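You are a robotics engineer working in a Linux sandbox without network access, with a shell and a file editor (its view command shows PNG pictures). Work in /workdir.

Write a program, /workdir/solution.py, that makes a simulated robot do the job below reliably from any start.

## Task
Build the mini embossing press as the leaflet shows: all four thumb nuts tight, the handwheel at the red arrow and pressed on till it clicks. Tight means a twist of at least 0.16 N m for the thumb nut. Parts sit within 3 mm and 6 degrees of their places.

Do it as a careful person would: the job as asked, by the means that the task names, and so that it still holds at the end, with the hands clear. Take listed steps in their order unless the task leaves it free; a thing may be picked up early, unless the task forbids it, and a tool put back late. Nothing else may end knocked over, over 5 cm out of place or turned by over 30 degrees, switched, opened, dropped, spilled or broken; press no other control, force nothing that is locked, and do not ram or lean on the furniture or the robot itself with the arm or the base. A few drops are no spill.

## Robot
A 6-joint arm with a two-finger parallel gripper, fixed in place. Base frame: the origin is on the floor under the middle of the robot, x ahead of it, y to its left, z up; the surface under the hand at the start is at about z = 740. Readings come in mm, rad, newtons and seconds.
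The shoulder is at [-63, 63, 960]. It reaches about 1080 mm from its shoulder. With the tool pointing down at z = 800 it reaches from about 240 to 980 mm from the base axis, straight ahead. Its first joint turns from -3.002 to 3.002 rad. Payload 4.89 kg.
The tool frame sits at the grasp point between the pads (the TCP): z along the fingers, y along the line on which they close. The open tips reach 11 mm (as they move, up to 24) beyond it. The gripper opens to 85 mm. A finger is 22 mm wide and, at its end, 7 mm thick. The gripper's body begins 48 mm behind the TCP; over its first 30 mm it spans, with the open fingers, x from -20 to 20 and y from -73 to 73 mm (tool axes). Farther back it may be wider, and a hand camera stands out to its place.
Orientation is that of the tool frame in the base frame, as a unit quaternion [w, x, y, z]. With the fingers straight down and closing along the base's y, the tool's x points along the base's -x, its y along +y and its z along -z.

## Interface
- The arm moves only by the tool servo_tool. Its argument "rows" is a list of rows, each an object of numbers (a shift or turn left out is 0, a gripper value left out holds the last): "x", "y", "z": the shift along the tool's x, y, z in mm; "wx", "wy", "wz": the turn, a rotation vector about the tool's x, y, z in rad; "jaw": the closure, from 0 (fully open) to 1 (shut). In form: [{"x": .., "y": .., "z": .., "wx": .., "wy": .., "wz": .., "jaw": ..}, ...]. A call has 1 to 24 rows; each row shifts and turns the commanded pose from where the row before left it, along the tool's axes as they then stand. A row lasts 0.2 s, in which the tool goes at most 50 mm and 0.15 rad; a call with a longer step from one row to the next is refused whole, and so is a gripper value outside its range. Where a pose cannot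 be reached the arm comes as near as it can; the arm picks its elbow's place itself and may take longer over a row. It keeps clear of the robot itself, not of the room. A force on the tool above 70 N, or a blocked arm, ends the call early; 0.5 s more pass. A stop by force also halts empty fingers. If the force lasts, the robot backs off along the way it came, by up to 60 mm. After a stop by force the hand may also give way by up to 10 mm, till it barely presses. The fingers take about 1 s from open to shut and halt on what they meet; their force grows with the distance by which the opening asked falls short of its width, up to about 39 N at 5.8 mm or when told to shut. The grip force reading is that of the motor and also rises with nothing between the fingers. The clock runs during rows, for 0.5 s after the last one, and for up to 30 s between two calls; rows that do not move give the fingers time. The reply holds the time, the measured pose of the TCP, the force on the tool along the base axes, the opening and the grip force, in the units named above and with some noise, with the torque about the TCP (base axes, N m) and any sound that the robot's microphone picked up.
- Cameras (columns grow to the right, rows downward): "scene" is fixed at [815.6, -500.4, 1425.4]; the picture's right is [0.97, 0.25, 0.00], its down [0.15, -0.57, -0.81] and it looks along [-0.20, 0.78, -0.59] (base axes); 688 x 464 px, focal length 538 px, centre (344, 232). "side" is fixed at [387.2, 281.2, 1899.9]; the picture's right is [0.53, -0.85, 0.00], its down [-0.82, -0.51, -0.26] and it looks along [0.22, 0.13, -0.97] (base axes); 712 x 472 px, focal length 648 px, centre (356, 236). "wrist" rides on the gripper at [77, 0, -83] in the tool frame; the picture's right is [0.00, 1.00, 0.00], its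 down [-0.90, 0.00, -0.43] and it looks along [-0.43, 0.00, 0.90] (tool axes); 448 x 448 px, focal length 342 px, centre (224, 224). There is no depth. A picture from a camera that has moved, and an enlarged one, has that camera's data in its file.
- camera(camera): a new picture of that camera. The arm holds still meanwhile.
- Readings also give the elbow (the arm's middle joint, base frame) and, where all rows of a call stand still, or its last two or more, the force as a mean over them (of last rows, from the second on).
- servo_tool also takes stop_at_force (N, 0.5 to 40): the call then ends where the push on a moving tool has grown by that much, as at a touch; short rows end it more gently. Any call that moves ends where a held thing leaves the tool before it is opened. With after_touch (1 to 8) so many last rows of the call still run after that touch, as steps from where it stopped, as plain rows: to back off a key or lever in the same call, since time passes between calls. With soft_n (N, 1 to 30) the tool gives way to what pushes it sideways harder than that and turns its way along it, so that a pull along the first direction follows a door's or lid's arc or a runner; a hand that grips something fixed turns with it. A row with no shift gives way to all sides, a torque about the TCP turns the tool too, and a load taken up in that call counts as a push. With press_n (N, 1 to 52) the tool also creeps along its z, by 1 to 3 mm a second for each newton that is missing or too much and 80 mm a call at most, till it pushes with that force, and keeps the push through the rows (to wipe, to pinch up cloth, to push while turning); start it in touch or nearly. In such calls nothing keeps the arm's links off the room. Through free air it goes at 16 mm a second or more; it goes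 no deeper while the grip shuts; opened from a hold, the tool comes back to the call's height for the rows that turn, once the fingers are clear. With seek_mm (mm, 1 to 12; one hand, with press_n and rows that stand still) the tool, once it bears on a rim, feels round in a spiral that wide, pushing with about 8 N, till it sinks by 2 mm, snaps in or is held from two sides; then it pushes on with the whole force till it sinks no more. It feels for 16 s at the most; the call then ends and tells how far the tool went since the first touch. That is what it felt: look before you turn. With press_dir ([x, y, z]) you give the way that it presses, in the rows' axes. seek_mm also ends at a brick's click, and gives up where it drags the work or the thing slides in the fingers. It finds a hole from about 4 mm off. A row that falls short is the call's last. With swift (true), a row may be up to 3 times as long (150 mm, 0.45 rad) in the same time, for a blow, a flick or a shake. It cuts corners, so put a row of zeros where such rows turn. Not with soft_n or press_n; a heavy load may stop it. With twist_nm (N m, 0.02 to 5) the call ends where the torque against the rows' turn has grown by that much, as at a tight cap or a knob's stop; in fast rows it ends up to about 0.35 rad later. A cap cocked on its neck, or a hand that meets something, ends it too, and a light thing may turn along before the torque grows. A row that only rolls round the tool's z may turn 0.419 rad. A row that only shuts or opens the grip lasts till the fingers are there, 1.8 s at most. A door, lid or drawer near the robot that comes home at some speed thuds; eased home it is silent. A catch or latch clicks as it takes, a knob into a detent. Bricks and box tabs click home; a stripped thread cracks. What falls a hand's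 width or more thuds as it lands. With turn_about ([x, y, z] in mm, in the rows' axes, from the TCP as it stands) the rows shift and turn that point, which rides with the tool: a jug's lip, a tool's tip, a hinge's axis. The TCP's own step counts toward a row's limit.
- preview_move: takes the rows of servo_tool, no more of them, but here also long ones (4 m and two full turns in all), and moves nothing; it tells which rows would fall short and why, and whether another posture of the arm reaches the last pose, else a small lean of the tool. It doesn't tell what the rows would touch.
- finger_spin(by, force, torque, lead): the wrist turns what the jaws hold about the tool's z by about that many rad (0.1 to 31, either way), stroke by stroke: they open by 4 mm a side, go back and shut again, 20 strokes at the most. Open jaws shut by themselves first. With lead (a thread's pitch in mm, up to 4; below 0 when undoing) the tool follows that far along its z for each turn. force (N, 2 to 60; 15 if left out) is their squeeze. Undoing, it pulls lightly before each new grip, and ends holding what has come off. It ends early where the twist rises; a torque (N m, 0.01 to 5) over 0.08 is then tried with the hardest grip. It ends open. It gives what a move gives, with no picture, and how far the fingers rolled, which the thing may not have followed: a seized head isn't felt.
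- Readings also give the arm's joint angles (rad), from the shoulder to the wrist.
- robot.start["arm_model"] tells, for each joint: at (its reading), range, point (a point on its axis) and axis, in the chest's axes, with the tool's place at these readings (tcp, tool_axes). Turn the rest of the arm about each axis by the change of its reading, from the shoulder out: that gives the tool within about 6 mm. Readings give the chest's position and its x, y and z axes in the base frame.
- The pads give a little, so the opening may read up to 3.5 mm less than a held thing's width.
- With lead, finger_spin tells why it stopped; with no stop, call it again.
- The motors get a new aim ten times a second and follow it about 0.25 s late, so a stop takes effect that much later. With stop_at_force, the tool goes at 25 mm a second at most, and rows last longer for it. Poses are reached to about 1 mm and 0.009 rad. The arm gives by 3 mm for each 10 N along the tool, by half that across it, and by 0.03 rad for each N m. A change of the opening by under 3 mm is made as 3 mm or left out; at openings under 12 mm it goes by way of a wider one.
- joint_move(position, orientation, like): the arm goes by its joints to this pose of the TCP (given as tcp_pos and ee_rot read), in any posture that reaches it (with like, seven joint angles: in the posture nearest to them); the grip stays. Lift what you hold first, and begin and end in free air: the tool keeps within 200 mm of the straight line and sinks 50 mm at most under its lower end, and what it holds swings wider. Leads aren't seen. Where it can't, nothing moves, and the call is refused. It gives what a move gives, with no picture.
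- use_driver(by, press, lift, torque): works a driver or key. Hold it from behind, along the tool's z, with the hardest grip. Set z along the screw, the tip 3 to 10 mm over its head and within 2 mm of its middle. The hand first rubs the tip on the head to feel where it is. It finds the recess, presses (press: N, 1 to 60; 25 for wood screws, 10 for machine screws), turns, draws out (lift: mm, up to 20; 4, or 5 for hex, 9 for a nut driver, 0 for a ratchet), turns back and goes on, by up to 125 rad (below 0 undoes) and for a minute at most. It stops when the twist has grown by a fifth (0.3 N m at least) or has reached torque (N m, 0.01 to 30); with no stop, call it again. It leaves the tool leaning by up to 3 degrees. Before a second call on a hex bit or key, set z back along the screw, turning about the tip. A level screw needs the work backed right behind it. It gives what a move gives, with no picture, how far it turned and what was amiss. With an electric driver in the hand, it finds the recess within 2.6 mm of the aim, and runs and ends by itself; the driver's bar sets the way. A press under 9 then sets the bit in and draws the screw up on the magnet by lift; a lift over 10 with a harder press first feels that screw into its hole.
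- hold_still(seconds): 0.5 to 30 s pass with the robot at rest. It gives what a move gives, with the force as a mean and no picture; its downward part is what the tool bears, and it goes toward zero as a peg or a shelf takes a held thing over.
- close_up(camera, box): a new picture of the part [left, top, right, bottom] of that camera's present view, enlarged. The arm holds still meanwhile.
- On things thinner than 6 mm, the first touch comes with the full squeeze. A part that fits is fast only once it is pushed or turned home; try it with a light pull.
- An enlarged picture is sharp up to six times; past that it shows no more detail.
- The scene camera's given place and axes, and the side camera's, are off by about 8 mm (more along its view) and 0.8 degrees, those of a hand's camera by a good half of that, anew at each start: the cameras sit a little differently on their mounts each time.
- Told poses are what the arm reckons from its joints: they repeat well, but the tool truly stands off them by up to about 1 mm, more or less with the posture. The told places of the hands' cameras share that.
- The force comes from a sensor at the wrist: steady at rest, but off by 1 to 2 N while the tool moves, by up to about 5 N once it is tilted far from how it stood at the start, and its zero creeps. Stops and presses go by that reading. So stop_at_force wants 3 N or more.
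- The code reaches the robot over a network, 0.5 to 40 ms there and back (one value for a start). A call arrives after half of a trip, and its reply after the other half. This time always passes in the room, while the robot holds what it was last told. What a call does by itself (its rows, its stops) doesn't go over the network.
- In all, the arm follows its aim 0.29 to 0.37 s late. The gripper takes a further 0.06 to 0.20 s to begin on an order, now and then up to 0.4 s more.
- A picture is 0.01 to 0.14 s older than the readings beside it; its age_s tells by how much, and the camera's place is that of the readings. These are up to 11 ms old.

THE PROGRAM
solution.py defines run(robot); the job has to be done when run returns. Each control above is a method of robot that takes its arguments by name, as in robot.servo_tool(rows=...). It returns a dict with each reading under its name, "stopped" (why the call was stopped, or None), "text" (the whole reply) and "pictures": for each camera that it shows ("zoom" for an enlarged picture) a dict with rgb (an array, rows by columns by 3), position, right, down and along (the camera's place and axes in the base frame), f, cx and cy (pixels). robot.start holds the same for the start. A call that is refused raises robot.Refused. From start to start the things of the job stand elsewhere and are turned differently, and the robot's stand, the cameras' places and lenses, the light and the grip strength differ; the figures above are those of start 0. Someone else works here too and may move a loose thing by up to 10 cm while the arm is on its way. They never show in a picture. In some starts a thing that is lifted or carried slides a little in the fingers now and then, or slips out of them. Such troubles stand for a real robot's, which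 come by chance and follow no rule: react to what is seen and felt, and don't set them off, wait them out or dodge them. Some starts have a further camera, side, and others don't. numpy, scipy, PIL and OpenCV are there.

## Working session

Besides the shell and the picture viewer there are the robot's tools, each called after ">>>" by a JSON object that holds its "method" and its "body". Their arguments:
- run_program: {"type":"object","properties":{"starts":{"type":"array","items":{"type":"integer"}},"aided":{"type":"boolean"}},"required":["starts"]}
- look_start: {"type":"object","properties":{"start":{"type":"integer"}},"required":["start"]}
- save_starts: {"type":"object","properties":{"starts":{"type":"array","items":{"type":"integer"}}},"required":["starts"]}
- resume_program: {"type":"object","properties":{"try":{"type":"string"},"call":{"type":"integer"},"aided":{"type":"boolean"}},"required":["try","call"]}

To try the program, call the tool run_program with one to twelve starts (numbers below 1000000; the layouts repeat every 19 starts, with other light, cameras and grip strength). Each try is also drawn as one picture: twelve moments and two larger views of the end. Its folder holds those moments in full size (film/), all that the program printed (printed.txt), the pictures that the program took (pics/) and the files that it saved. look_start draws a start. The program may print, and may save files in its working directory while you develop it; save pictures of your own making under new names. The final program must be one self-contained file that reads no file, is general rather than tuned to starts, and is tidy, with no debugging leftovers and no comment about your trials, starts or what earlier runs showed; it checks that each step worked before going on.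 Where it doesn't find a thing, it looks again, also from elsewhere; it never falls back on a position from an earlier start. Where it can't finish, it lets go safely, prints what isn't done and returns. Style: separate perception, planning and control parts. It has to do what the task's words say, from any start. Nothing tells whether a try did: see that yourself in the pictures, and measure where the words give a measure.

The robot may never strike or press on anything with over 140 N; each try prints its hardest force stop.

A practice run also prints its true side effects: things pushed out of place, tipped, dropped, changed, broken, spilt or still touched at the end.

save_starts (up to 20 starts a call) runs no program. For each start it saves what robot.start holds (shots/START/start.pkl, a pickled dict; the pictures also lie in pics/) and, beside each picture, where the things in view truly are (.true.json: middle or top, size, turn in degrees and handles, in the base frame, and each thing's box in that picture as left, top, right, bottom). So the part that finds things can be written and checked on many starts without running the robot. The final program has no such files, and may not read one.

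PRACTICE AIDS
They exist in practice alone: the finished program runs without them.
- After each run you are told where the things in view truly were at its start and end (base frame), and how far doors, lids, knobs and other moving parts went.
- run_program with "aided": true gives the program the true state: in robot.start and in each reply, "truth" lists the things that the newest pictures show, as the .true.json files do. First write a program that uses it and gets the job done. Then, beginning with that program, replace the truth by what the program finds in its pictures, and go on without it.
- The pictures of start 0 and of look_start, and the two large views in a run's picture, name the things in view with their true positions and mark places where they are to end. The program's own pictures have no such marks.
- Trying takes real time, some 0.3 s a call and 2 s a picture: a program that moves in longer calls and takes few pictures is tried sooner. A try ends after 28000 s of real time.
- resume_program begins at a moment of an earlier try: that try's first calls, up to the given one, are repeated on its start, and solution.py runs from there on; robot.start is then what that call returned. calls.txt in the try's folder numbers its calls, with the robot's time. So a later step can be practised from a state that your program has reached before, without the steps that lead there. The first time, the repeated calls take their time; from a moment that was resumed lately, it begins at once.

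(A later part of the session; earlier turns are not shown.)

```bash
cd /workdir; grep -E "feed|==" v/truth.txt | cut -c1-60; grep -E "handle|long|short" v/truth.txt | head -60
```

```text
== 0 [174.3, 517.0, 1074.6] [0.0, 0.0, 1.0, 0.0] [1.098, 0.0
    feed table     [833, 290, 779] -170 0 [748, 809] 
    feed table     [1047, 320, 771] -102 0 [740, 801] 
== 1 [298.8, 450.1, 1067.1] [0.0, 0.001, 1.0, -0.002] [0.819
    feed table     [871, 358, 779] 102 0 [748, 809] 
    feed table     [1010, 289, 778] 16 13 [735, 821] 
== 2 [477.0, 249.1, 997.5] [0.0, -0.002, 1.0, 0.0] [0.258, 0
    feed table     [891, 198, 779] -45 0 [748, 809] 
    feed table     [1026, 112, 779] -172 0 [748, 809] 
== 3 [8.2, 505.3, 1063.6] [0.0, 0.0, 1.0, 0.0] [1.407, 0.014
    feed table     [736, 265, 779] -45 0 [748, 809] 
    feed table     [1001, 309, 771] -119 0 [740, 801] 
== 4 [520.0, 208.4, 1004.6] [0.0, 0.001, 1.0, 0.0] [0.157, 0
    feed table     [665, 328, 779] 101 0 [748, 809] 
    feed table     [965, 316, 771] 83 0 [740, 801] 
== 5 [398.1, 341.0, 1015.1] [0.0, -0.001, 1.0, 0.001] [0.506
    feed table     [749, 323, 779] 48 0 [748, 809] 
    feed table     [911, 333, 771] -141 0 [740, 801] 
== 6 [197.8, 462.9, 1053.1] [0.0, 0.0, 1.0, 0.0] [1.0, -0.04
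    feed table     [849, 253, 779] -49 0 [748, 809] 
    feed table     [1051, 193, 771] -157 0 [740, 801] 
== 7 [147.4, 476.0, 1024.3] [0.0, -0.001, 1.0, 0.001] [1.108
    feed table     [853, 310, 779] -43 0 [748, 809] 
    feed table     [995, 271, 775] 87 8 [737, 814] 
== 8 [335.6, 431.5, 1072.4] [0.0, 0.0, 1.0, 0.001] [0.737, 0
    feed table     [862, 281, 779] -143 0 [748, 809] 
    feed table     [1024, 300, 771] 115 0 [740, 801] 
== 9 [30.3, 546.5, 1006.3] [0.0, 0.0, 1.0, 0.0] [1.377, 0.14
    feed table     [869, 413, 779] -45 0 [748, 809] 
    feed table     [1033, 320, 777] -157 11 [735, 819] 
== 10 [627.5, 128.7, 1004.9] [0.0, 0.0, 1.0, 0.0] [-0.009, 0
    feed table     [799, 269, 779] -49 0 [748, 809] 
    feed table     [944, 310, 771] -51 0 [740, 801] 
== 11 [333.5, 431.3, 1048.7] [0.0, -0.001, 1.0, 0.0] [0.74, 
    feed table     [891, 340, 779] -45 0 [748, 809] 
    feed table     [1011, 246, 779] 120 0 [748, 809] 
== 12 [500.8, 390.5, 1047.7] [-0.001, 0.0, 1.0, 0.0] [0.494,
    feed table     [731, 369, 779] -101 0 [748, 809] 
    feed table     [901, 309, 771] -31 0 [740, 801] 
== 13 [471.1, 220.7, 1056.0] [0.0, 0.0, 1.0, 0.0] [0.202, -0
    feed table     [891, 339, 779] -45 0 [748, 809] 
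    feed table     [1067, 343, 771] -65 0 [740, 801] 
== 14 [467.2, 208.5, 1079.0] [-0.001, 0.0, 1.0, -0.002] [0.1
    feed table     [750, 269, 779] -45 0 [748, 809] 
    feed table     [984, 299, 771] -64 0 [740, 801] 
== 15 [314.0, 447.7, 984.4] [0.0, 0.0, 1.0, 0.0] [0.791, 0.0
    feed table     [794, 333, 779] -46 0 [748, 809] 
    feed table     [980, 249, 776] 58 10 [736, 816] 
== 16 [461.2, 249.8, 996.4] [0.0, 0.0, 1.0, 0.0] [0.269, -0.
    feed table     [772, 306, 779] -114 0 [748, 809] 
    feed table     [949, 165, 779] -114 0 [748, 809] 
== 17 [336.4, 382.2, 1001.7] [0.0, 0.0, 1.0, 0.0] [0.656, -0
    feed table     [803, 271, 779] -53 0 [748, 809] 
    feed table     [991, 185, 775] -1 10 [736, 815] 
== 18 [525.4, 195.1, 1005.5] [0.0, 0.0, 1.0, 0.0] [0.129, 0.
    feed table     [820, 339, 779] -45 0 [748, 809] 
    feed table     [1068, 331, 771] 120 0 [740, 801] 
    handle plate   [798, 170, 776] -41 0 [758, 795] 
    long drive rol [753, 36, 763] 49 90 [747, 779] 
    short idle rol [779, 89, 763] 49 90 [747, 779] 
    handle plate   [792, 283, 776] -45 0 [758, 795] 
    long drive rol [738, 152, 763] 45 90 [747, 779] 
    short idle rol [768, 203, 763] 45 90 [747, 779] 
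    handle plate   [827, 106, 776] -45 0 [758, 795] 
    long drive rol [774, -25, 763] 45 90 [747, 779] 
    short idle rol [803, 26, 763] 45 90 [747, 779] 
    handle plate   [673, 173, 776] -45 0 [758, 795] 
    long drive rol [620, 41, 763] 45 90 [747, 779] 
    short idle rol [650, 92, 763] 45 90 [747, 779] 
    handle plate   [628, 201, 776] -46 0 [758, 795] 
    long drive rol [572, 71, 763] 44 90 [747, 779] 
    short idle rol [602, 121, 763] 44 90 [747, 779] 
    handle plate   [667, 243, 776] -44 0 [758, 795] 
    long drive rol [617, 110, 763] 46 90 [747, 779] 
    short idle rol [645, 162, 763] 46 90 [747, 779] 
    handle plate   [779, 166, 776] -49 0 [758, 795] 
    long drive rol [716, 39, 763] 41 90 [747, 779] 
    short idle rol [749, 88, 763] 41 90 [747, 779] 
    handle plate   [792, 216, 776] -43 0 [758, 795] 
    long drive rol [744, 82, 763] 47 90 [747, 779] 
    short idle rol [771, 134, 763] 47 90 [747, 779] 
    handle plate   [779, 199, 776] -46 0 [758, 795] 
    long drive rol [723, 69, 763] 44 90 [747, 779] 
    short idle rol [753, 119, 763] 44 90 [747, 779] 
    handle plate   [805, 321, 776] -45 0 [758, 795] 
    long drive rol [750, 190, 763] 45 90 [747, 779] 
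    short idle rol [780, 241, 763] 45 90 [747, 779] 
    handle plate   [729, 181, 776] -49 0 [758, 795] 
    long drive rol [667, 54, 763] 41 90 [747, 779] 
    short idle rol [700, 103, 763] 41 90 [747, 779] 
    handle plate   [827, 248, 776] -45 0 [758, 795] 
    long drive rol [774, 116, 763] 45 90 [747, 779] 
    short idle rol [803, 167, 763] 45 90 [747, 779] 
    handle plate   [678, 255, 776] -45 0 [758, 795] 
    long drive rol [624, 124, 763] 45 90 [747, 779] 
    short idle rol [654, 175, 763] 45 90 [747, 779] 
    handle plate   [827, 247, 776] -45 0 [758, 795] 
    long drive rol [774, 116, 763] 45 90 [747, 779] 
    short idle rol [803, 167, 763] 45 90 [747, 779] 
    handle plate   [686, 177, 776] -45 0 [758, 795] 
    long drive rol [632, 45, 763] 45 90 [747, 779] 
    short idle rol [662, 96, 763] 45 90 [747, 779] 
    handle plate   [774, 222, 776] -45 0 [758, 795] 
    long drive rol [736, 65, 763] 49 90 [747, 779] 
    short idle rol [762, 118, 763] 49 90 [747, 779] 
    handle plate   [739, 179, 776] -46 0 [758, 795] 
    long drive rol [683, 48, 763] 44 90 [747, 779] 
    short idle rol [714, 99, 763] 44 90 [747, 779] 
    handle plate   [792, 142, 776] -45 0 [758, 795] 
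    long drive rol [738, 10, 763] 45 90 [747, 779] 
    short idle rol [768, 61, 763] 45 90 [747, 779] 
    handle plate   [757, 247, 776] -45 0 [758, 795] 
    long drive rol [703, 116, 763] 45 90 [747, 779] 
    short idle rol [733, 167, 763] 45 90 [747, 779] 
```

```bash
cd /workdir; cat > solution.py <<'EOF'
import numpy as np, cv2
from scipy.spatial.transform import Rotation as Rot
def run(robot):
    print(robot.start['text'])
    print(robot.start.get('truth'))
    for box in ([20,30,180,120],[150,10,310,110],[40,90,190,190],[170,80,320,170],[320,165,450,295],[560,175,650,255],[170,170,330,330],[450,140,650,340]):
        r=robot.close_up(camera='side',box=box)
        print(r['text'], {k:(v if k!='rgb' else v.shape) for k,v in r['pictures']['zoom'].items()})
    for box in ([330,170,450,280],[460,340,540,410],[340,280,480,425],[425,240,505,300],[280,155,395,225]):
        r=robot.close_up(camera='scene',box=box)
EOF
```

```text
(no output)
```

>>> {"method": "run_program", "body": {"starts": [0], "aided": true}}

```text
start 0: the program ran to its end; ended at 0 s after 13 calls; force stops 0; side effects: none; picture: runs/002_start0/film.png
truly, at the start (base frame, mm): press base middle [682.0, 397.0, 801.0], turned 69.0 degrees; foot bearing middle [486.0, 443.0, 765.0], turned -64.0 degrees; foot bearing middle [570.0, 516.0, 765.0], turned -45.0 degrees; double bearing middle [325.0, 420.0, 749.0], turned -135.0 degrees; double bearing middle [528.0, 559.0, 765.0], turned -45.0 degrees; bearing cap middle [463.0, 535.0, 757.0], turned -135.0 degrees; bearing cap middle [598.0, 632.0, 753.0], turned -65.0 degrees; long drive roller middle [753.0, 36.0, 763.0], turned 49.0 degrees; short idle roller middle [779.0, 89.0, 763.0], turned 49.0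 degrees; feed table middle [833.0, 290.0, 779.0], turned -170.0 degrees; feed table middle [1047.0, 320.0, 771.0], turned -102.0 degrees; handle plate middle [798.0, 170.0, 776.0], turned -41.0 degrees; thumb nut middle [353.0, 528.0, 755.0], turned -153.0 degrees; thumb nut middle [373.0, 571.0, 755.0], turned -135.0 degrees; thumb nut middle [419.0, 617.0, 755.0], turned -135.0 degrees; thumb nut middle [482.0, 673.0, 755.0], turned 48.0 degrees
truly, at the end (base frame, mm): press base middle [682.0, 397.0, 801.0], turned 69.0 degrees; foot bearing middle [486.0, 443.0, 765.0], turned -64.0 degrees; foot bearing middle [570.0, 516.0, 765.0], turned -45.0 degrees; double bearing middle [325.0, 420.0, 749.0], turned -135.0 degrees; double bearing middle [528.0, 559.0, 765.0], turned -45.0 degrees; bearing cap middle [463.0, 535.0, 757.0], turned -135.0 degrees; bearing cap middle [598.0, 632.0, 753.0], turned -65.0 degrees; long drive roller middle [753.0, 36.0, 763.0], turned 49.0 degrees; short idle roller middle [779.0, 89.0, 763.0], turned 49.0 degrees; feed table middle [833.0, 290.0, 779.0], turned -170.0 degrees; feed table middle [1047.0, 320.0, 771.0], turned -102.0 degrees; handle plate middle [798.0, 170.0, 776.0], turned -41.0 degrees; thumb nut middle [353.0, 528.0, 755.0], turned -153.0 degrees; thumb nut middle [373.0, 571.0, 755.0], turned -135.0 degrees; thumb nut middle [419.0, 617.0, 755.0], turned -135.0 degrees; thumb nut middle [482.0, 673.0, 755.0], turned 48.0 degrees
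7.0, 27.0, 15.0], 'yaw': 48.0, 'tilt': 0, 'foot_top_z': [748.0, 763.0]}]
4.45 times; it has an f, cx and cy of its own {'position': array([ 387.2,  281.2, 1899.9]), 'right': array([ 0.5269, -0.8499,  0.    ]), 'down': array([-0.8218, -0.5095, -0.2552]), 'along': array([ 0.2169,  0.1345, -0.9669]), 'f': 2885.4, 'cx': 1495.2, 'cy': 952.5, 'age_s': 0.14, 'rgb': (472, 712, 3)}
4.45 times; it has an f, cx and cy of its own {'position': array([ 387.2,  281.2, 1899.9]), 'right': array([ 0.5269, -0.8499,  0.    ]), 'down': array([-0.8218, -0.5095, -0.2552]), 'along': array([ 0.2169,  0.1345, -0.9669]), 'f': 2885.4, 'cx': 916.7, 'cy': 1019.2, 'age_s': 0.127, 'rgb': (472, 712, 3)}
4.72 times; it has an f, cx and cy of its own {'position': array([ 387.2,  281.2, 1899.9]), 'right': array([ 0.5269, -0.8499,  0.    ]), 'down': array([-0.8218, -0.5095, -0.2552]), 'along': array([ 0.2169,  0.1345, -0.9669]), 'f': 3060.5, 'cx': 1493.5, 'cy': 689.1, 'age_s': 0.137, 'rgb': (472, 712, 3)}
4.75 times; it has an f, cx and cy of its own {'position': array([ 387.2,  281.2, 1899.9]), 'right': array([ 0.5269, -0.8499,  0.    ]), 'down': array([-0.8218, -0.5095, -0.2552]), 'along': array([ 0.2169,  0.1345, -0.9669]), 'f': 3077.8, 'cx': 882.9, 'cy': 762.9, 'age_s': 0.124, 'rgb': (472, 712, 3)}
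3.63 times; it has an f, cx and cy of its own {'position': array([ 387.2,  281.2, 1899.9]), 'right': array([ 0.5269, -0.8499,  0.    ]), 'down': array([-0.8218, -0.5095, -0.2552]), 'along': array([ 0.2169,  0.1345, -0.9669]), 'f': 2354.2, 'cx': 250.7, 'cy': 257.8, 'age_s': 0.11, 'rgb': (472, 712, 3)}
5.90 times; it has an f, cx and cy of its own {'position': array([ 387.2,  281.2, 1899.9]), 'right': array([ 0.5269, -0.8499,  0.    ]), 'down': array([-0.8218, -0.5095, -0.2552]), 'along': array([ 0.2169,  0.1345, -0.9669]), 'f': 3825.6, 'cx': -1113.1, 'cy': 359.9, 'age_s': 0.12, 'rgb': (472, 712, 3)}
2.95 times; it has an f, cx and cy of its own {'position': array([ 387.2,  281.2, 1899.9]), 'right': array([ 0.5269, -0.8499,  0.    ]), 'down': array([-0.8218, -0.5095, -0.2552]), 'along': array([ 0.2169,  0.1345, -0.9669]), 'f': 1912.8, 'cx': 668.7, 'cy': 194.7, 'age_s': 0.117, 'rgb': (472, 712, 3)}
2.36 times; it has an f, cx and cy of its own {'position': array([ 387.2,  281.2, 1899.9]), 'right': array([ 0.5269, -0.8499,  0.    ]), 'down': array([-0.8218, -0.5095, -0.2552]), 'along': array([ 0.2169,  0.1345, -0.9669]), 'f': 1530.2, 'cx': -101.8, 'cy': 226.6, 'age_s': 0.137, 'rgb': (472, 712, 3)}
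```

```bash
cd /workdir; ls -R runs; cat runs/002_start0/calls.txt; cat > mont.py <<'EOF'
import sys,cv2,numpy as np
def mont(files,out,cols=2,w=None,label=True):
    ims=[cv2.imread(f) if isinstance(f,str) else f for f in files]
    if w: ims=[cv2.resize(i,(w,int(i.shape[0]*w/i.shape[1])),interpolation=cv2.INTER_CUBIC if w>i.shape[1] else cv2.INTER_AREA) for i in ims]
    H=max(i.shape[0] for i in ims);W=max(i.shape[1] for i in ims)
    rows=(len(ims)+cols-1)//cols
    o=np.zeros((H*rows,W*cols,3),np.uint8)
    for k,i in enumerate(ims):
        o[k//cols*H:k//cols*H+i.shape[0],k%cols*W:k%cols*W+i.shape[1]]=i
        if label and isinstance(files[k],str): cv2.putText(o,files[k].split('/')[-1][:-4],(k%cols*W+4,k//cols*H+14),0,0.45,(0,255,255),1)
    cv2.imwrite(out,o)
if __name__=='__main__':
    mont(sys.argv[4:],sys.argv[1],int(sys.argv[2]),int(sys.argv[3]) or None)
EOF
ls runs/002_start0/pics/*zoom*png | head -4 | xargs python3 mont.py v/a.png 2 0;ls runs/002_start0/pics/*zoom*png | tail -n +5 | head -4 | xargs python3 mont.py v/b.png 2 0; ls runs/002_start0/pics/*zoom*png | tail -n +9 | xargs python3 mont.py v/c.png 2 0
```

```text
runs:
002_start0

runs/002_start0:
calls.txt
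film
film.png
pics
printed.txt
solution.py

runs/002_start0/film:
00_0s.png
01_0s.png
02_0s.png
03_0s.png
04_0s.png
05_0s.png
06_0s.png
07_0s.png
08_0s.png
09_0s.png
10_0s.png
11_0s.png

runs/002_start0/pics:
000_scene.json
000_scene.png
000_side.json
000_side.png
000_wrist.json
000_wrist.png
001_zoom.json
001_zoom.png
002_zoom.json
002_zoom.png
003_zoom.json
003_zoom.png
004_zoom.json
004_zoom.png
005_zoom.json
005_zoom.png
006_zoom.json
006_zoom.png
007_zoom.json
007_zoom.png
008_zoom.json
008_zoom.png
009_zoom.json
009_zoom.png
010_zoom.json
010_zoom.png
011_zoom.json
011_zoom.png
012_zoom.json
012_zoom.png
013_zoom.json
013_zoom.png
1 0.1 s close_up
2 0.1 s close_up
3 0.1 s close_up
4 0.1 s close_up
5 0.1 s close_up
6 0.1 s close_up
7 0.2 s close_up
8 0.2 s close_up
9 0.2 s close_up
10 0.2 s close_up
11 0.2 s close_up
12 0.2 s close_up
13 0.2 s close_up
```

View /workdir/v/a.png

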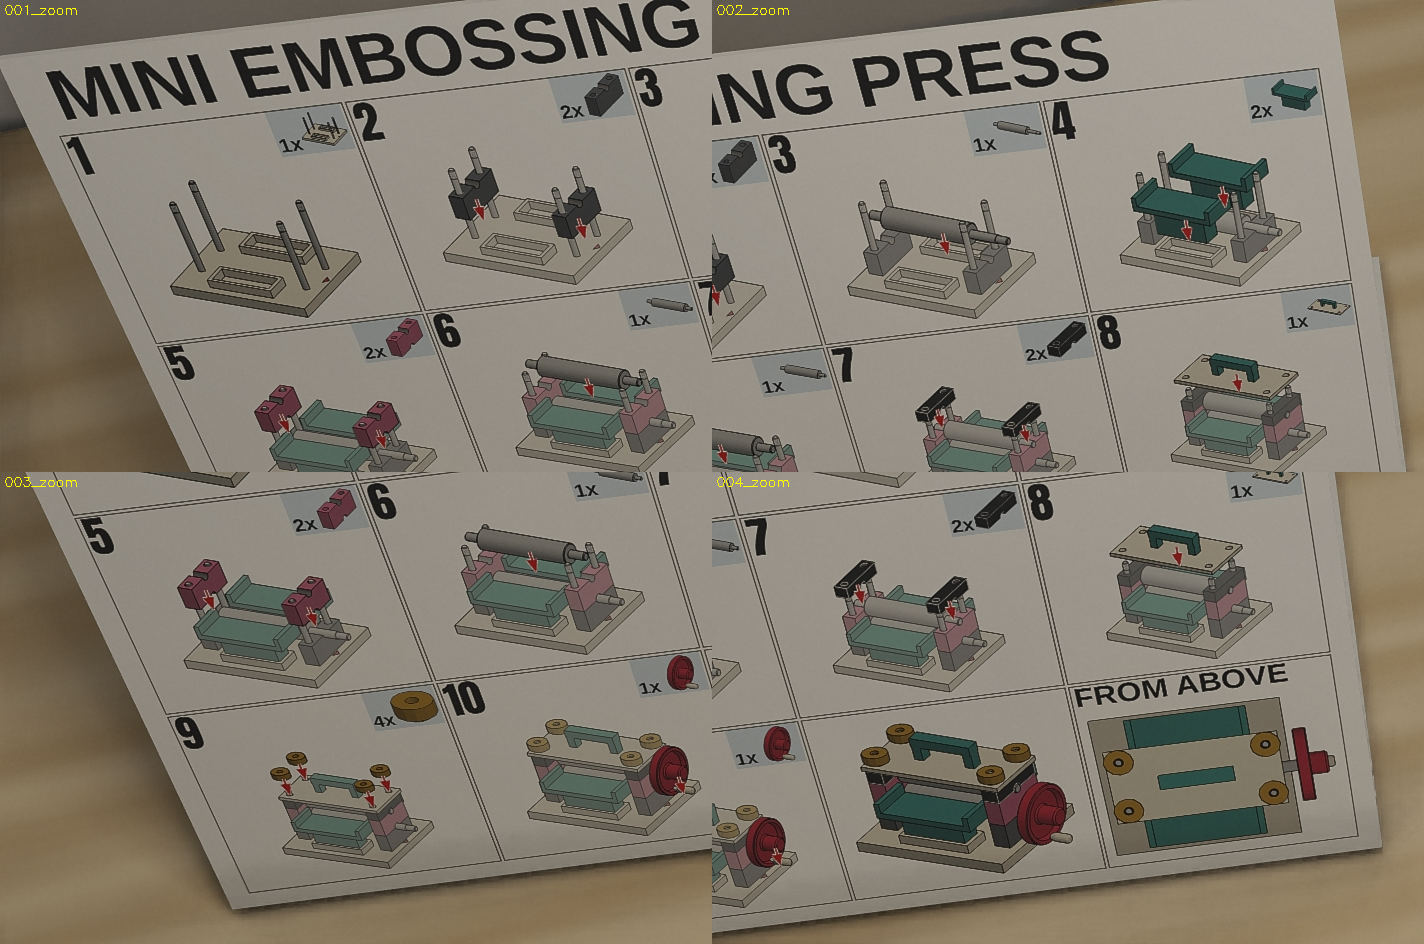

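View /workdir/v/b.png

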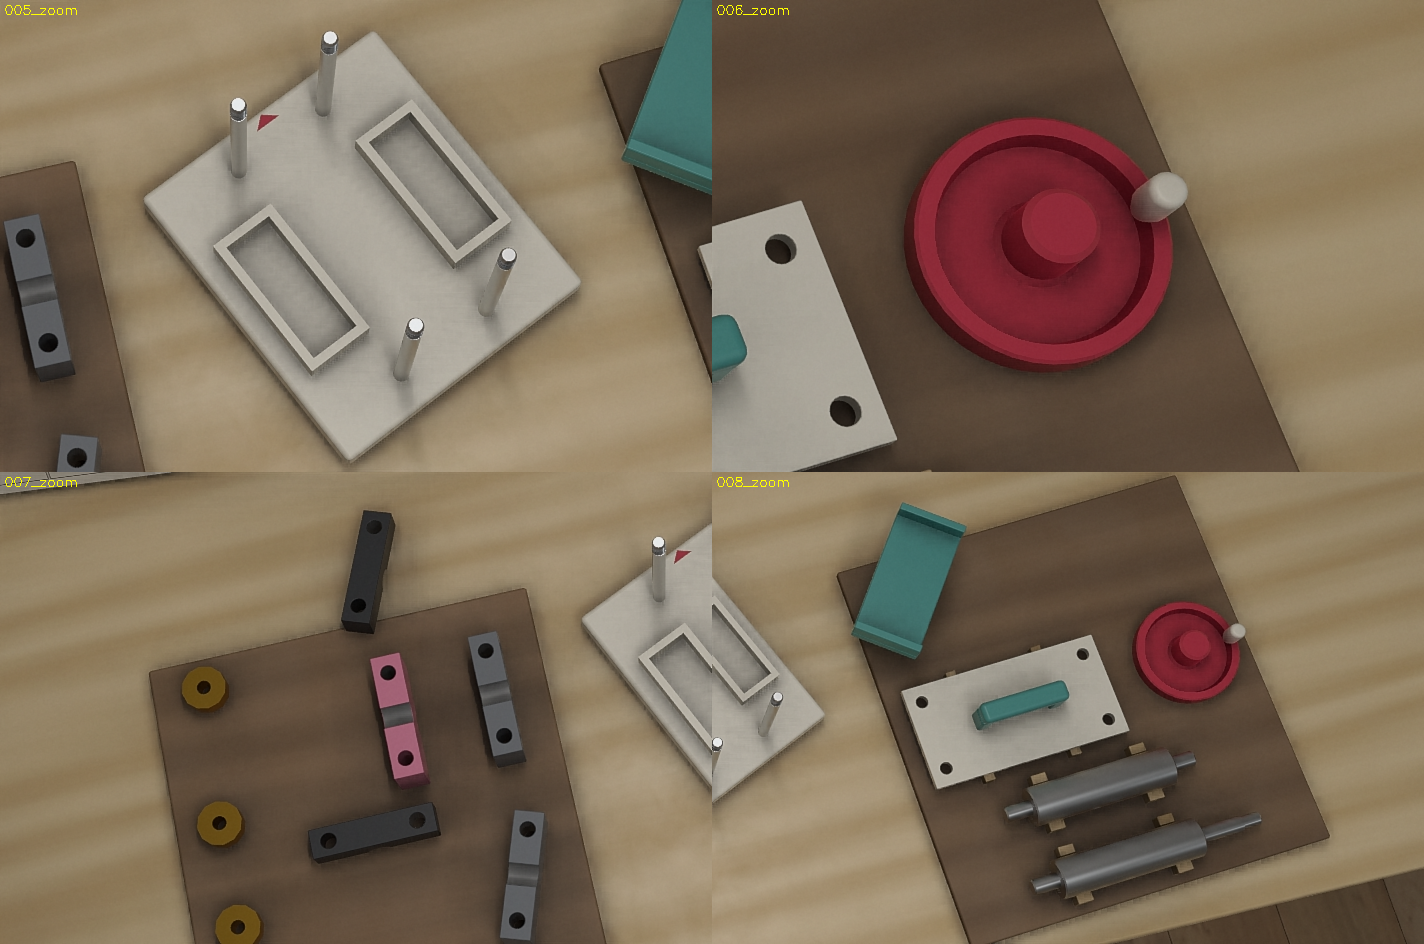

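View /workdir/v/c.png

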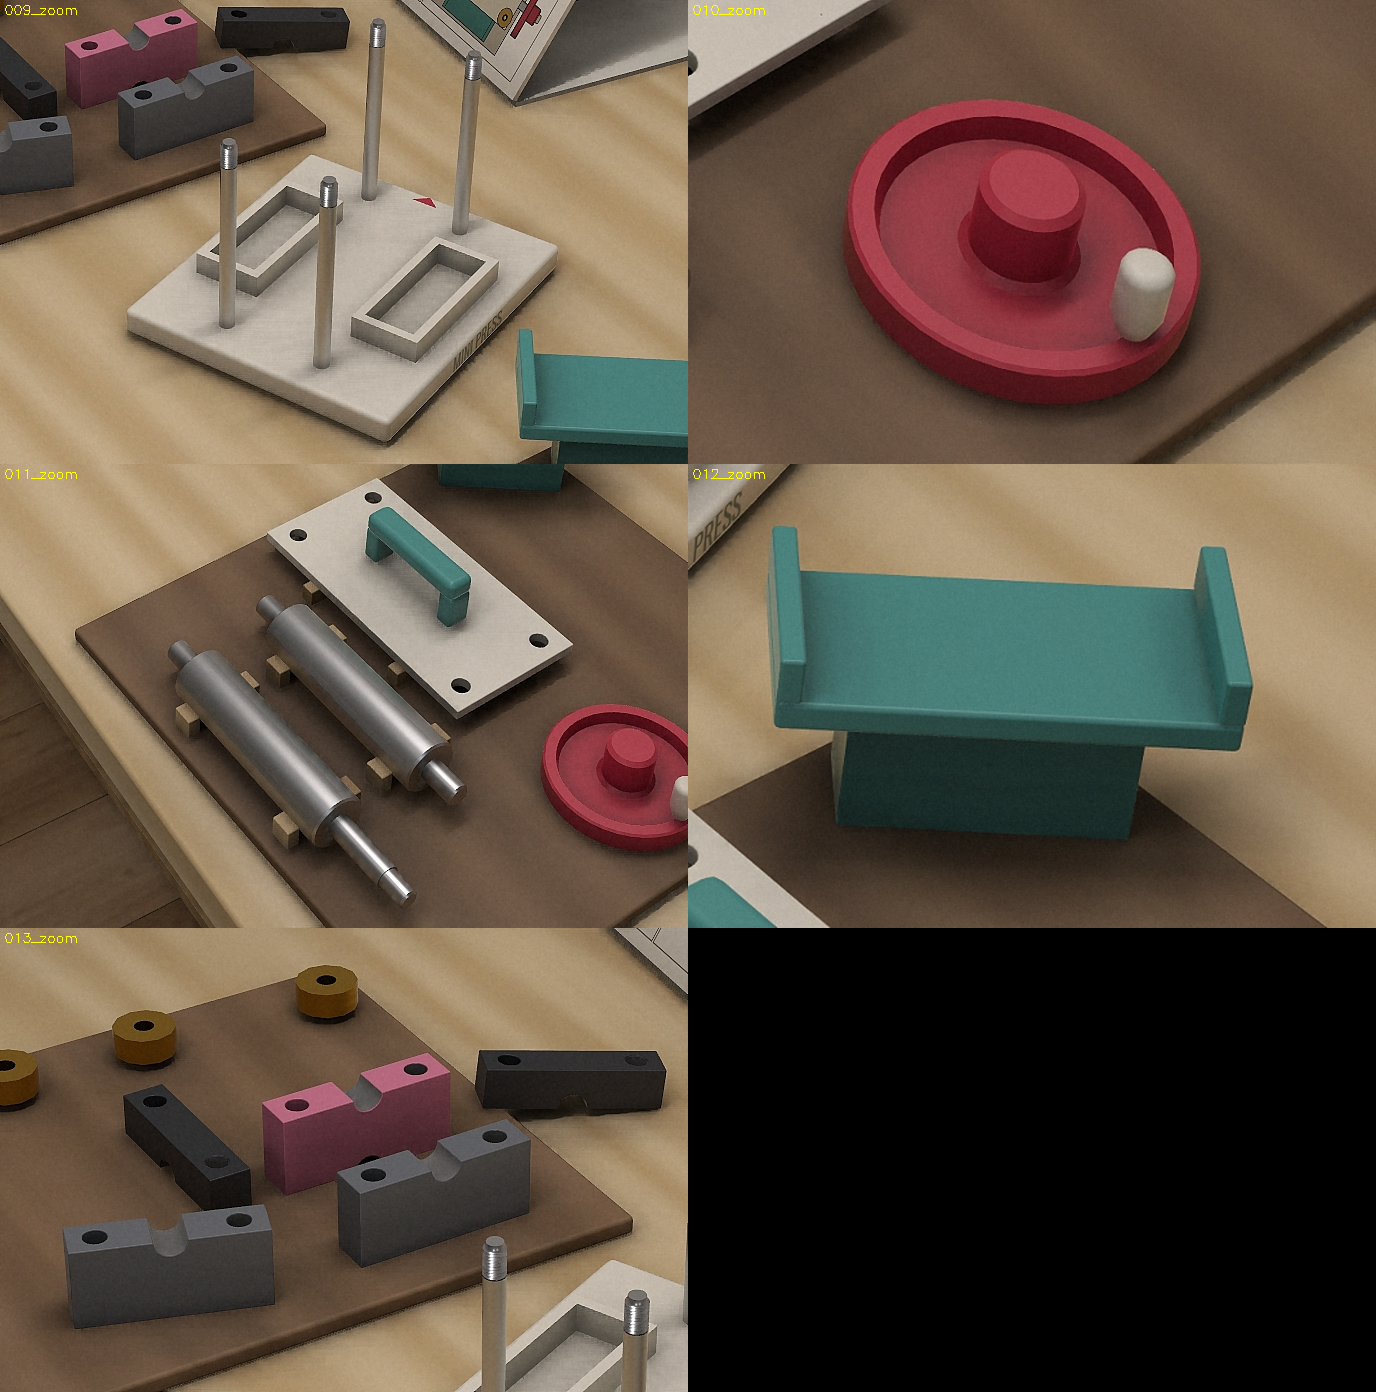

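View /workdir/runs/002_start0/film.png

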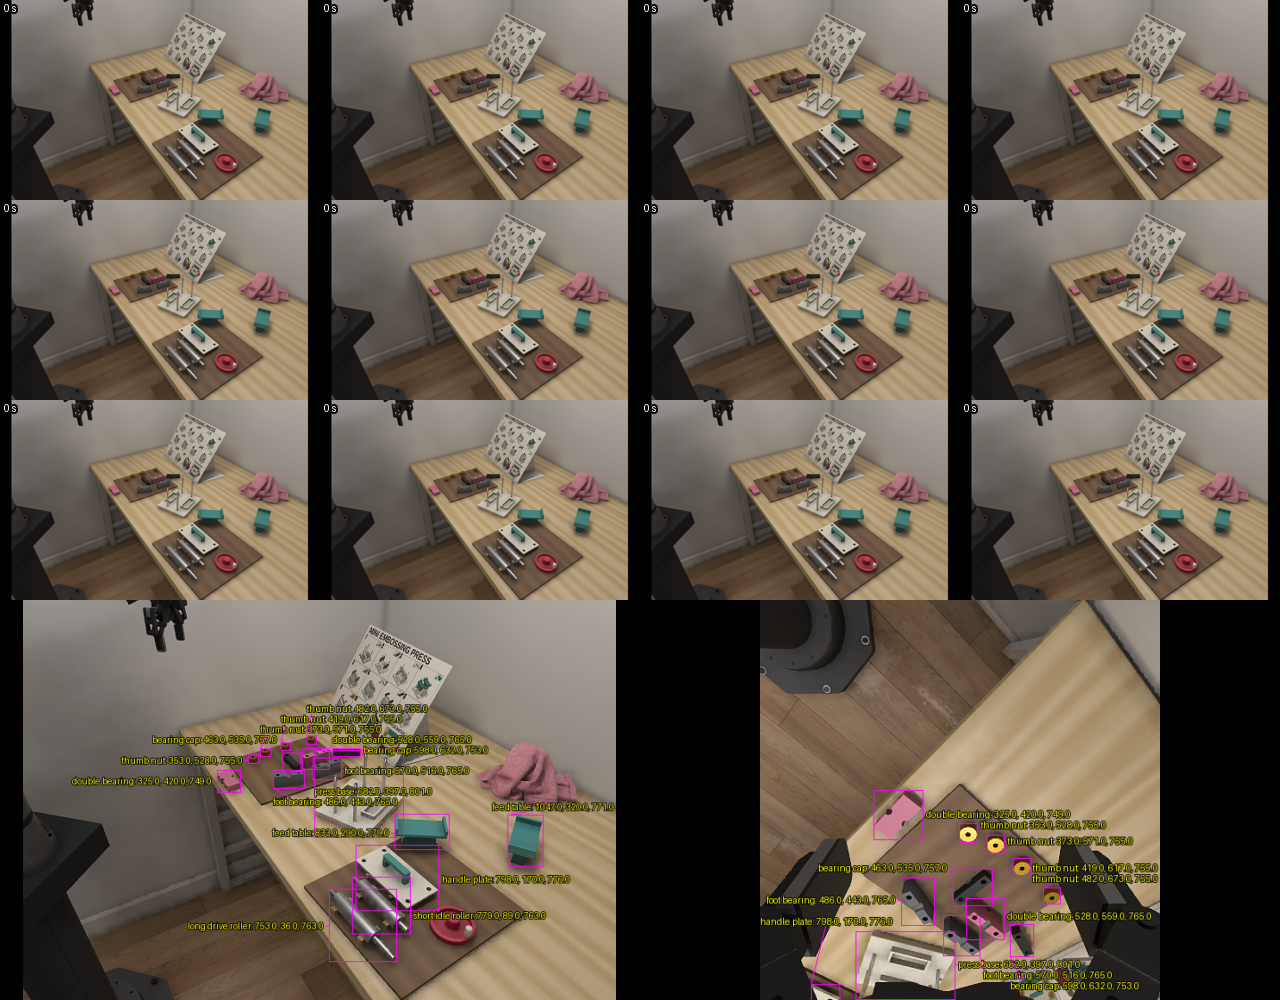

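```bash
cd /workdir; head -c 5000 runs/002_start0/printed.txt; python3 -c "
import cv2, numpy as np
ims=[]
for i in range(6,19):
    im=cv2.imread(f'shots/{i}/pics/000_scene.png'); cv2.putText(im,str(i),(10,30),0,1,(0,255,255),2); ims.append(im)
from mont import mont
mont(ims,'v/a.png',3,560)
"; python3 -c "
import pickle,numpy as np
np.set_printoptions(precision=2,suppress=True)
for i in range(19):
    s=pickle.load(open(f'/workdir/shots/{i}/start.pkl','rb'))
    print(i,*[(c,p['position'],p['along'],p['f']) for c,p in s['pictures'].items() if c!='wrist'])
"
```

```text
clock: 0.0
tcp_pos: [174.3, 517.0, 1074.6]
ee_rot: [0.0, 0.0, 1.0, 0.0]
wrist_force: [0.0, 0.0, 0.0]
wrist_torque: [0.0, 0.0, 0.0]
width: 85.2
gripper_force: 0.0
joint angles: [1.098, 0.061, 0.0, 1.682, 1.744, 1.571, 1.098]
elbow: [66.1, 26.1, 1384.0]
chest position: [0.1, -0.1, 959.9]
chest axes: [[1.0, 0.0, 0.0], [0.0, 1.0, 0.0], [0.0, 0.0, 1.0]]
[{'name': 'press base', 'centre': [682.0, 397.0, 801.0], 'size': [170.0, 150.0, 121.0], 'yaw': 69.0, 'tilt': 0, 'foot_top_z': [740.0, 861.0]}, {'name': 'foot bearing', 'centre': [486.0, 443.0, 765.0], 'size': [18.0, 76.0, 34.0], 'yaw': -64.0, 'tilt': 0, 'foot_top_z': [748.0, 782.0]}, {'name': 'foot bearing', 'centre': [570.0, 516.0, 765.0], 'size': [18.0, 76.0, 34.0], 'yaw': -45.0, 'tilt': 0, 'foot_top_z': [748.0, 782.0]}, {'name': 'double bearing', 'centre': [325.0, 420.0, 749.0], 'size': [18.0, 76.0, 34.0], 'yaw': -135.0, 'tilt': 90, 'foot_top_z': [740.0, 758.0]}, {'name': 'double bearing', 'centre': [528.0, 559.0, 765.0], 'size': [18.0, 76.0, 34.0], 'yaw': -45.0, 'tilt': 0, 'foot_top_z': [748.0, 782.0]}, {'name': 'bearing cap', 'centre': [463.0, 535.0, 757.0], 'size': [18.0, 76.0, 18.0], 'yaw': -135.0, 'tilt': 0, 'foot_top_z': [748.0, 766.0]}, {'name': 'bearing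 cap', 'centre': [598.0, 632.0, 753.0], 'size': [18.0, 76.0, 18.0], 'yaw': -65.0, 'tilt': 7, 'foot_top_z': [740.0, 767.0]}, {'name': 'long drive roller', 'centre': [753.0, 36.0, 763.0], 'size': [30.0, 30.0, 182.0], 'yaw': 49.0, 'tilt': 90, 'foot_top_z': [747.0, 779.0]}, {'name': 'short idle roller', 'centre': [779.0, 89.0, 763.0], 'size': [30.0, 30.0, 152.0], 'yaw': 49.0, 'tilt': 90, 'foot_top_z': [747.0, 779.0]}, {'name': 'feed table', 'centre': [833.0, 290.0, 779.0], 'size': [108.0, 52.0, 61.0], 'yaw': -170.0, 'tilt': 0, 'foot_top_z': [748.0, 809.0]}, {'name': 'feed table', 'centre': [1047.0, 320.0, 771.0], 'size': [108.0, 52.0, 61.0], 'yaw': -102.0, 'tilt': 0, 'foot_top_z': [740.0, 801.0]}, {'name': 'handle plate', 'centre': [798.0, 170.0, 776.0], 'size': [156.0, 80.0, 37.0], 'yaw': -41.0, 'tilt': 0, 'foot_top_z': [758.0, 795.0]}, {'name': 'thumb nut', 'centre': [353.0, 528.0, 755.0], 'size': [27.0, 27.0, 15.0], 'yaw': -153.0, 'tilt': 0, 'foot_top_z': [748.0, 763.0]}, {'name': 'thumb nut', 'centre': [373.0, 571.0, 755.0], 'size': [27.0, 27.0, 15.0], 'yaw': -135.0, 'tilt': 0, 'foot_top_z': [748.0, 763.0]}, {'name': 'thumb nut', 'centre': [419.0, 617.0, 755.0], 'size': [27.0, 27.0, 15.0], 'yaw': -135.0, 'tilt': 0, 'foot_top_z': [748.0, 763.0]}, {'name': 'thumb nut', 'centre': [482.0, 673.0, 755.0], 'size': [27.0, 27.0, 15.0], 'yaw': 48.0, 'tilt': 0, 'foot_top_z': [748.0, 763.0]}]
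4.45 times; it has an f, cx and cy of its own {'position': array([ 387.2,  281.2, 1899.9]), 'right': array([ 0.5269, -0.8499,  0.    ]), 'down': array([-0.8218, -0.5095, -0.2552]), 'along': array([ 0.2169,  0.1345, -0.9669]), 'f': 2885.4, 'cx': 1495.2, 'cy': 952.5, 'age_s': 0.14, 'rgb': (472, 712, 3)}
4.45 times; it has an f, cx and cy of its own {'position': array([ 387.2,  281.2, 1899.9]), 'right': array([ 0.5269, -0.8499,  0.    ]), 'down': array([-0.8218, -0.5095, -0.2552]), 'along': array([ 0.2169,  0.1345, -0.9669]), 'f': 2885.4, 'cx': 916.7, 'cy': 1019.2, 'age_s': 0.127, 'rgb': (472, 712, 3)}
4.72 times; it has an f, cx and cy of its own {'position': array([ 387.2,  281.2, 1899.9]), 'right': array([ 0.5269, -0.8499,  0.    ]), 'down': array([-0.8218, -0.5095, -0.2552]), 'along': array([ 0.2169,  0.1345, -0.9669]), 'f': 3060.5, 'cx': 1493.5, 'cy': 689.1, 'age_s': 0.137, 'rgb': (472, 712, 3)}
4.75 times; it has an f, cx and cy of its own {'position': array([ 387.2,  281.2, 1899.9]), 'right': array([ 0.5269, -0.8499,  0.    ]), 'down': array([-0.8218, -0.5095, -0.2552]), 'along': array([ 0.2169,  0.1345, -0.9669]), 'f': 3077.8, 'cx': 882.9, 'cy': 762.9, 'age_s': 0.124, 'rgb': (472, 712, 3)}
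3.63 times; it has an f, cx and cy of its own {'position': array([ 387.2,  281.2, 1899.9]), 'right': array([ 0.5269, -0.8499,  0.    ]), 'down': array([-0.8218, -0.5095, -0.2552]), 'along': array([ 0.2169,  0.1345, -0.9669]), 'f': 2354.2, 'cx': 250.7, 'cy': 257.8, 'age_s': 0.11, 'rgb': (472, 712, 3)}
5.90 times; it has an f, cx and cy of its own {'position': array([ 387.2,  281.2, 1899.9]), 'right': array([ 0.5269, -0.8499,  0.    ]), 'down': array([-0.8218, -0.5095, -0.2552]), 'along': array([ 0.2169,  0.1345, -0.9669]), 'f': 3825.6, 'cx': -1113.1, 'cy': 359.9, 'age_s': 0.12, 'rgb': (472, 712, 3)}
2.95 times; it has an f, cx and cy of its own {'position': array([ 387.2,  281.2, 1899.9]), 'right': array([ 0.5269, -0.8499,  0.    ]), 'down': array([-0.8218, -0.5095, -0.2552]), 'along': array([ 0.2169,  0.1345, -0.9669]), 'f': 1912.8, 'cx': 668.7, 'cy': 194.7, 'age_s': 0.117, 'rgb': (472, 712, 3)}
2.36 times; it has an f, cx and cy of its own {'position': array([ 387.2,  281.2, 1899.9]), 'right': array([ 0.5269, -0.8499,  0.    ]), 'down': array([-0.8218, -0.5095, -0.2552]), 'along': array([ 0.2169,  0.1345, -0.9669]), 'f': 1530.2, 'cx': -0 ('scene', array([ 815.6, -500.4, 1425.4]), array([-0.2 ,  0.78, -0.59]), 538.4) ('side', array([ 387.2,  281.2, 1899.9]), array([ 0.22,  0.13, -0.97]), 648.4)
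1 ('scene', array([ 844.9, -388. , 1394.2]), array([-0.22,  0.79, -0.57]), 572.9) ('side', array([ 250.9,  553.7, 1856.9]), array([ 0.28,  0.01, -0.96]), 437.6)
2 ('scene', array([1050.6, -509.5, 1420.5]), array([-0.4,  0.7, -0.6]), 579.8) ('side', array([ 251.8,  194.1, 2214.6]), array([ 0.2 ,  0.09, -0.98]), 648.4)
3 ('scene', array([ 612.1, -311.9, 1638.1]), array([-0.12,  0.62, -0.78]), 461.2) ('side', array([ 305.9,  508.2, 1898.9]), array([ 0.2 , -0.04, -0.98]), 486.5)
4 ('scene', array([1104.1,  234.8, 1662.4]), array([-0.54,  0.15, -0.83]), 397.1) ('side', array([ 348. ,  202.4, 1890.4]), array([ 0.11,  0.24, -0.96]), 586.0)
5 ('scene', array([-285.7,  333.5, 1562. ]), array([ 0.7 ,  0.17, -0.7 ]), 615.2) ('side', array([ 395.6,  248.5, 1891.6]), array([ 0.07,  0.22, -0.97]), 526.4)
6 ('scene', array([ 712.6, -332.5, 1686. ]), array([-0.12,  0.6 , -0.79]), 495.5) ('side', array([ 260.2,  393.6, 1856.6]), array([ 0.32,  0.03, -0.95]), 590.6)
7 ('scene', array([ 618. , -331. , 1632.9]), array([-0.06,  0.65, -0.76]), 509.4) ('side', array([ 326.9,  159.7, 1854.4]), array([ 0.26,  0.24, -0.93]), 648.4)
8 ('scene', array([ 686.2, -498. , 1450.4]), array([-0.11,  0.79, -0.6 ]), 579.3) ('side', array([ 459.6,  472.2, 2259.9]), array([ 0.02, -0.05, -1.  ]), 577.7)
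9 ('scene', array([ 831.2, -396.5, 1401.4]), array([-0.22,  0.8 , -0.56]), 606.6) ('side', array([ 311.1,  274.9, 1876.6]), array([ 0.25,  0.2 , -0.95]), 648.4)
10 ('scene', array([1121.8,  -55. , 1652.7]), array([-0.5 ,  0.38, -0.78]), 473.6) ('side', array([  32.1,  121.2, 2203.6]), array([ 0.27,  0.17, -0.95]), 648.4)
11 ('scene', array([ 913.9, -613.7, 1690.1]), array([-0.22,  0.73, -0.64]), 637.4) ('side', array([ 461.3,  235.8, 1829.4]), array([ 0.2 ,  0.23, -0.95]), 648.4)
12 ('scene', array([ 315. , -457.9, 1465.3]), array([ 0.12,  0.81, -0.58]), 580.7) ('side', array([ 264.9,  -17.1, 2223.2]), array([ 0.14,  0.36, -0.92]), 648.4)
13 ('scene', array([ 555. , 1034.3, 1629.2]), array([ 0.02, -0.54, -0.84]), 466.2) ('side', array([ 562.1,  182. , 1880. ]), array([ 0.04,  0.27, -0.96]), 496.1)
14 ('scene', array([1112.9,  211.4, 1694.6]), array([-0.52,  0.16, -0.84]), 392.6) ('side', array([ 300.6,  118.3, 1904.2]), array([ 0.16,  0.26, -0.95]), 580.5)
15 ('scene', array([ 870.3, -156.3, 1694.2]), array([-0.27,  0.46, -0.84]), 459.9) ('side', array([ 429.6,  271.7, 1863.6]), array([ 0.18,  0.14, -0.97]), 648.4)
16 ('scene', array([ 738.5, -520.1, 1467. ]), array([-0.19,  0.77, -0.61]), 583.0) ('side', array([ 118.9,   67.7, 2207. ]), array([ 0.24,  0.19, -0.95]), 648.4)
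17 ('scene', array([ 721.3, -492.6, 1527.7]), array([-0.14,  0.73, -0.67]), 535.9) ('side', array([ 566.3,    4.6, 1879.5]), array([ 0.1 ,  0.32, -0.94]), 537.9)
18 ('scene', array([ 944.5,  -89.9, 1732.6]), array([-0.33,  0.45, -0.83]), 459.6) ('side', array([ 359.1,  213.5, 1909.1]), array([ 0.15,  0.21, -0.97]), 558.7)
```

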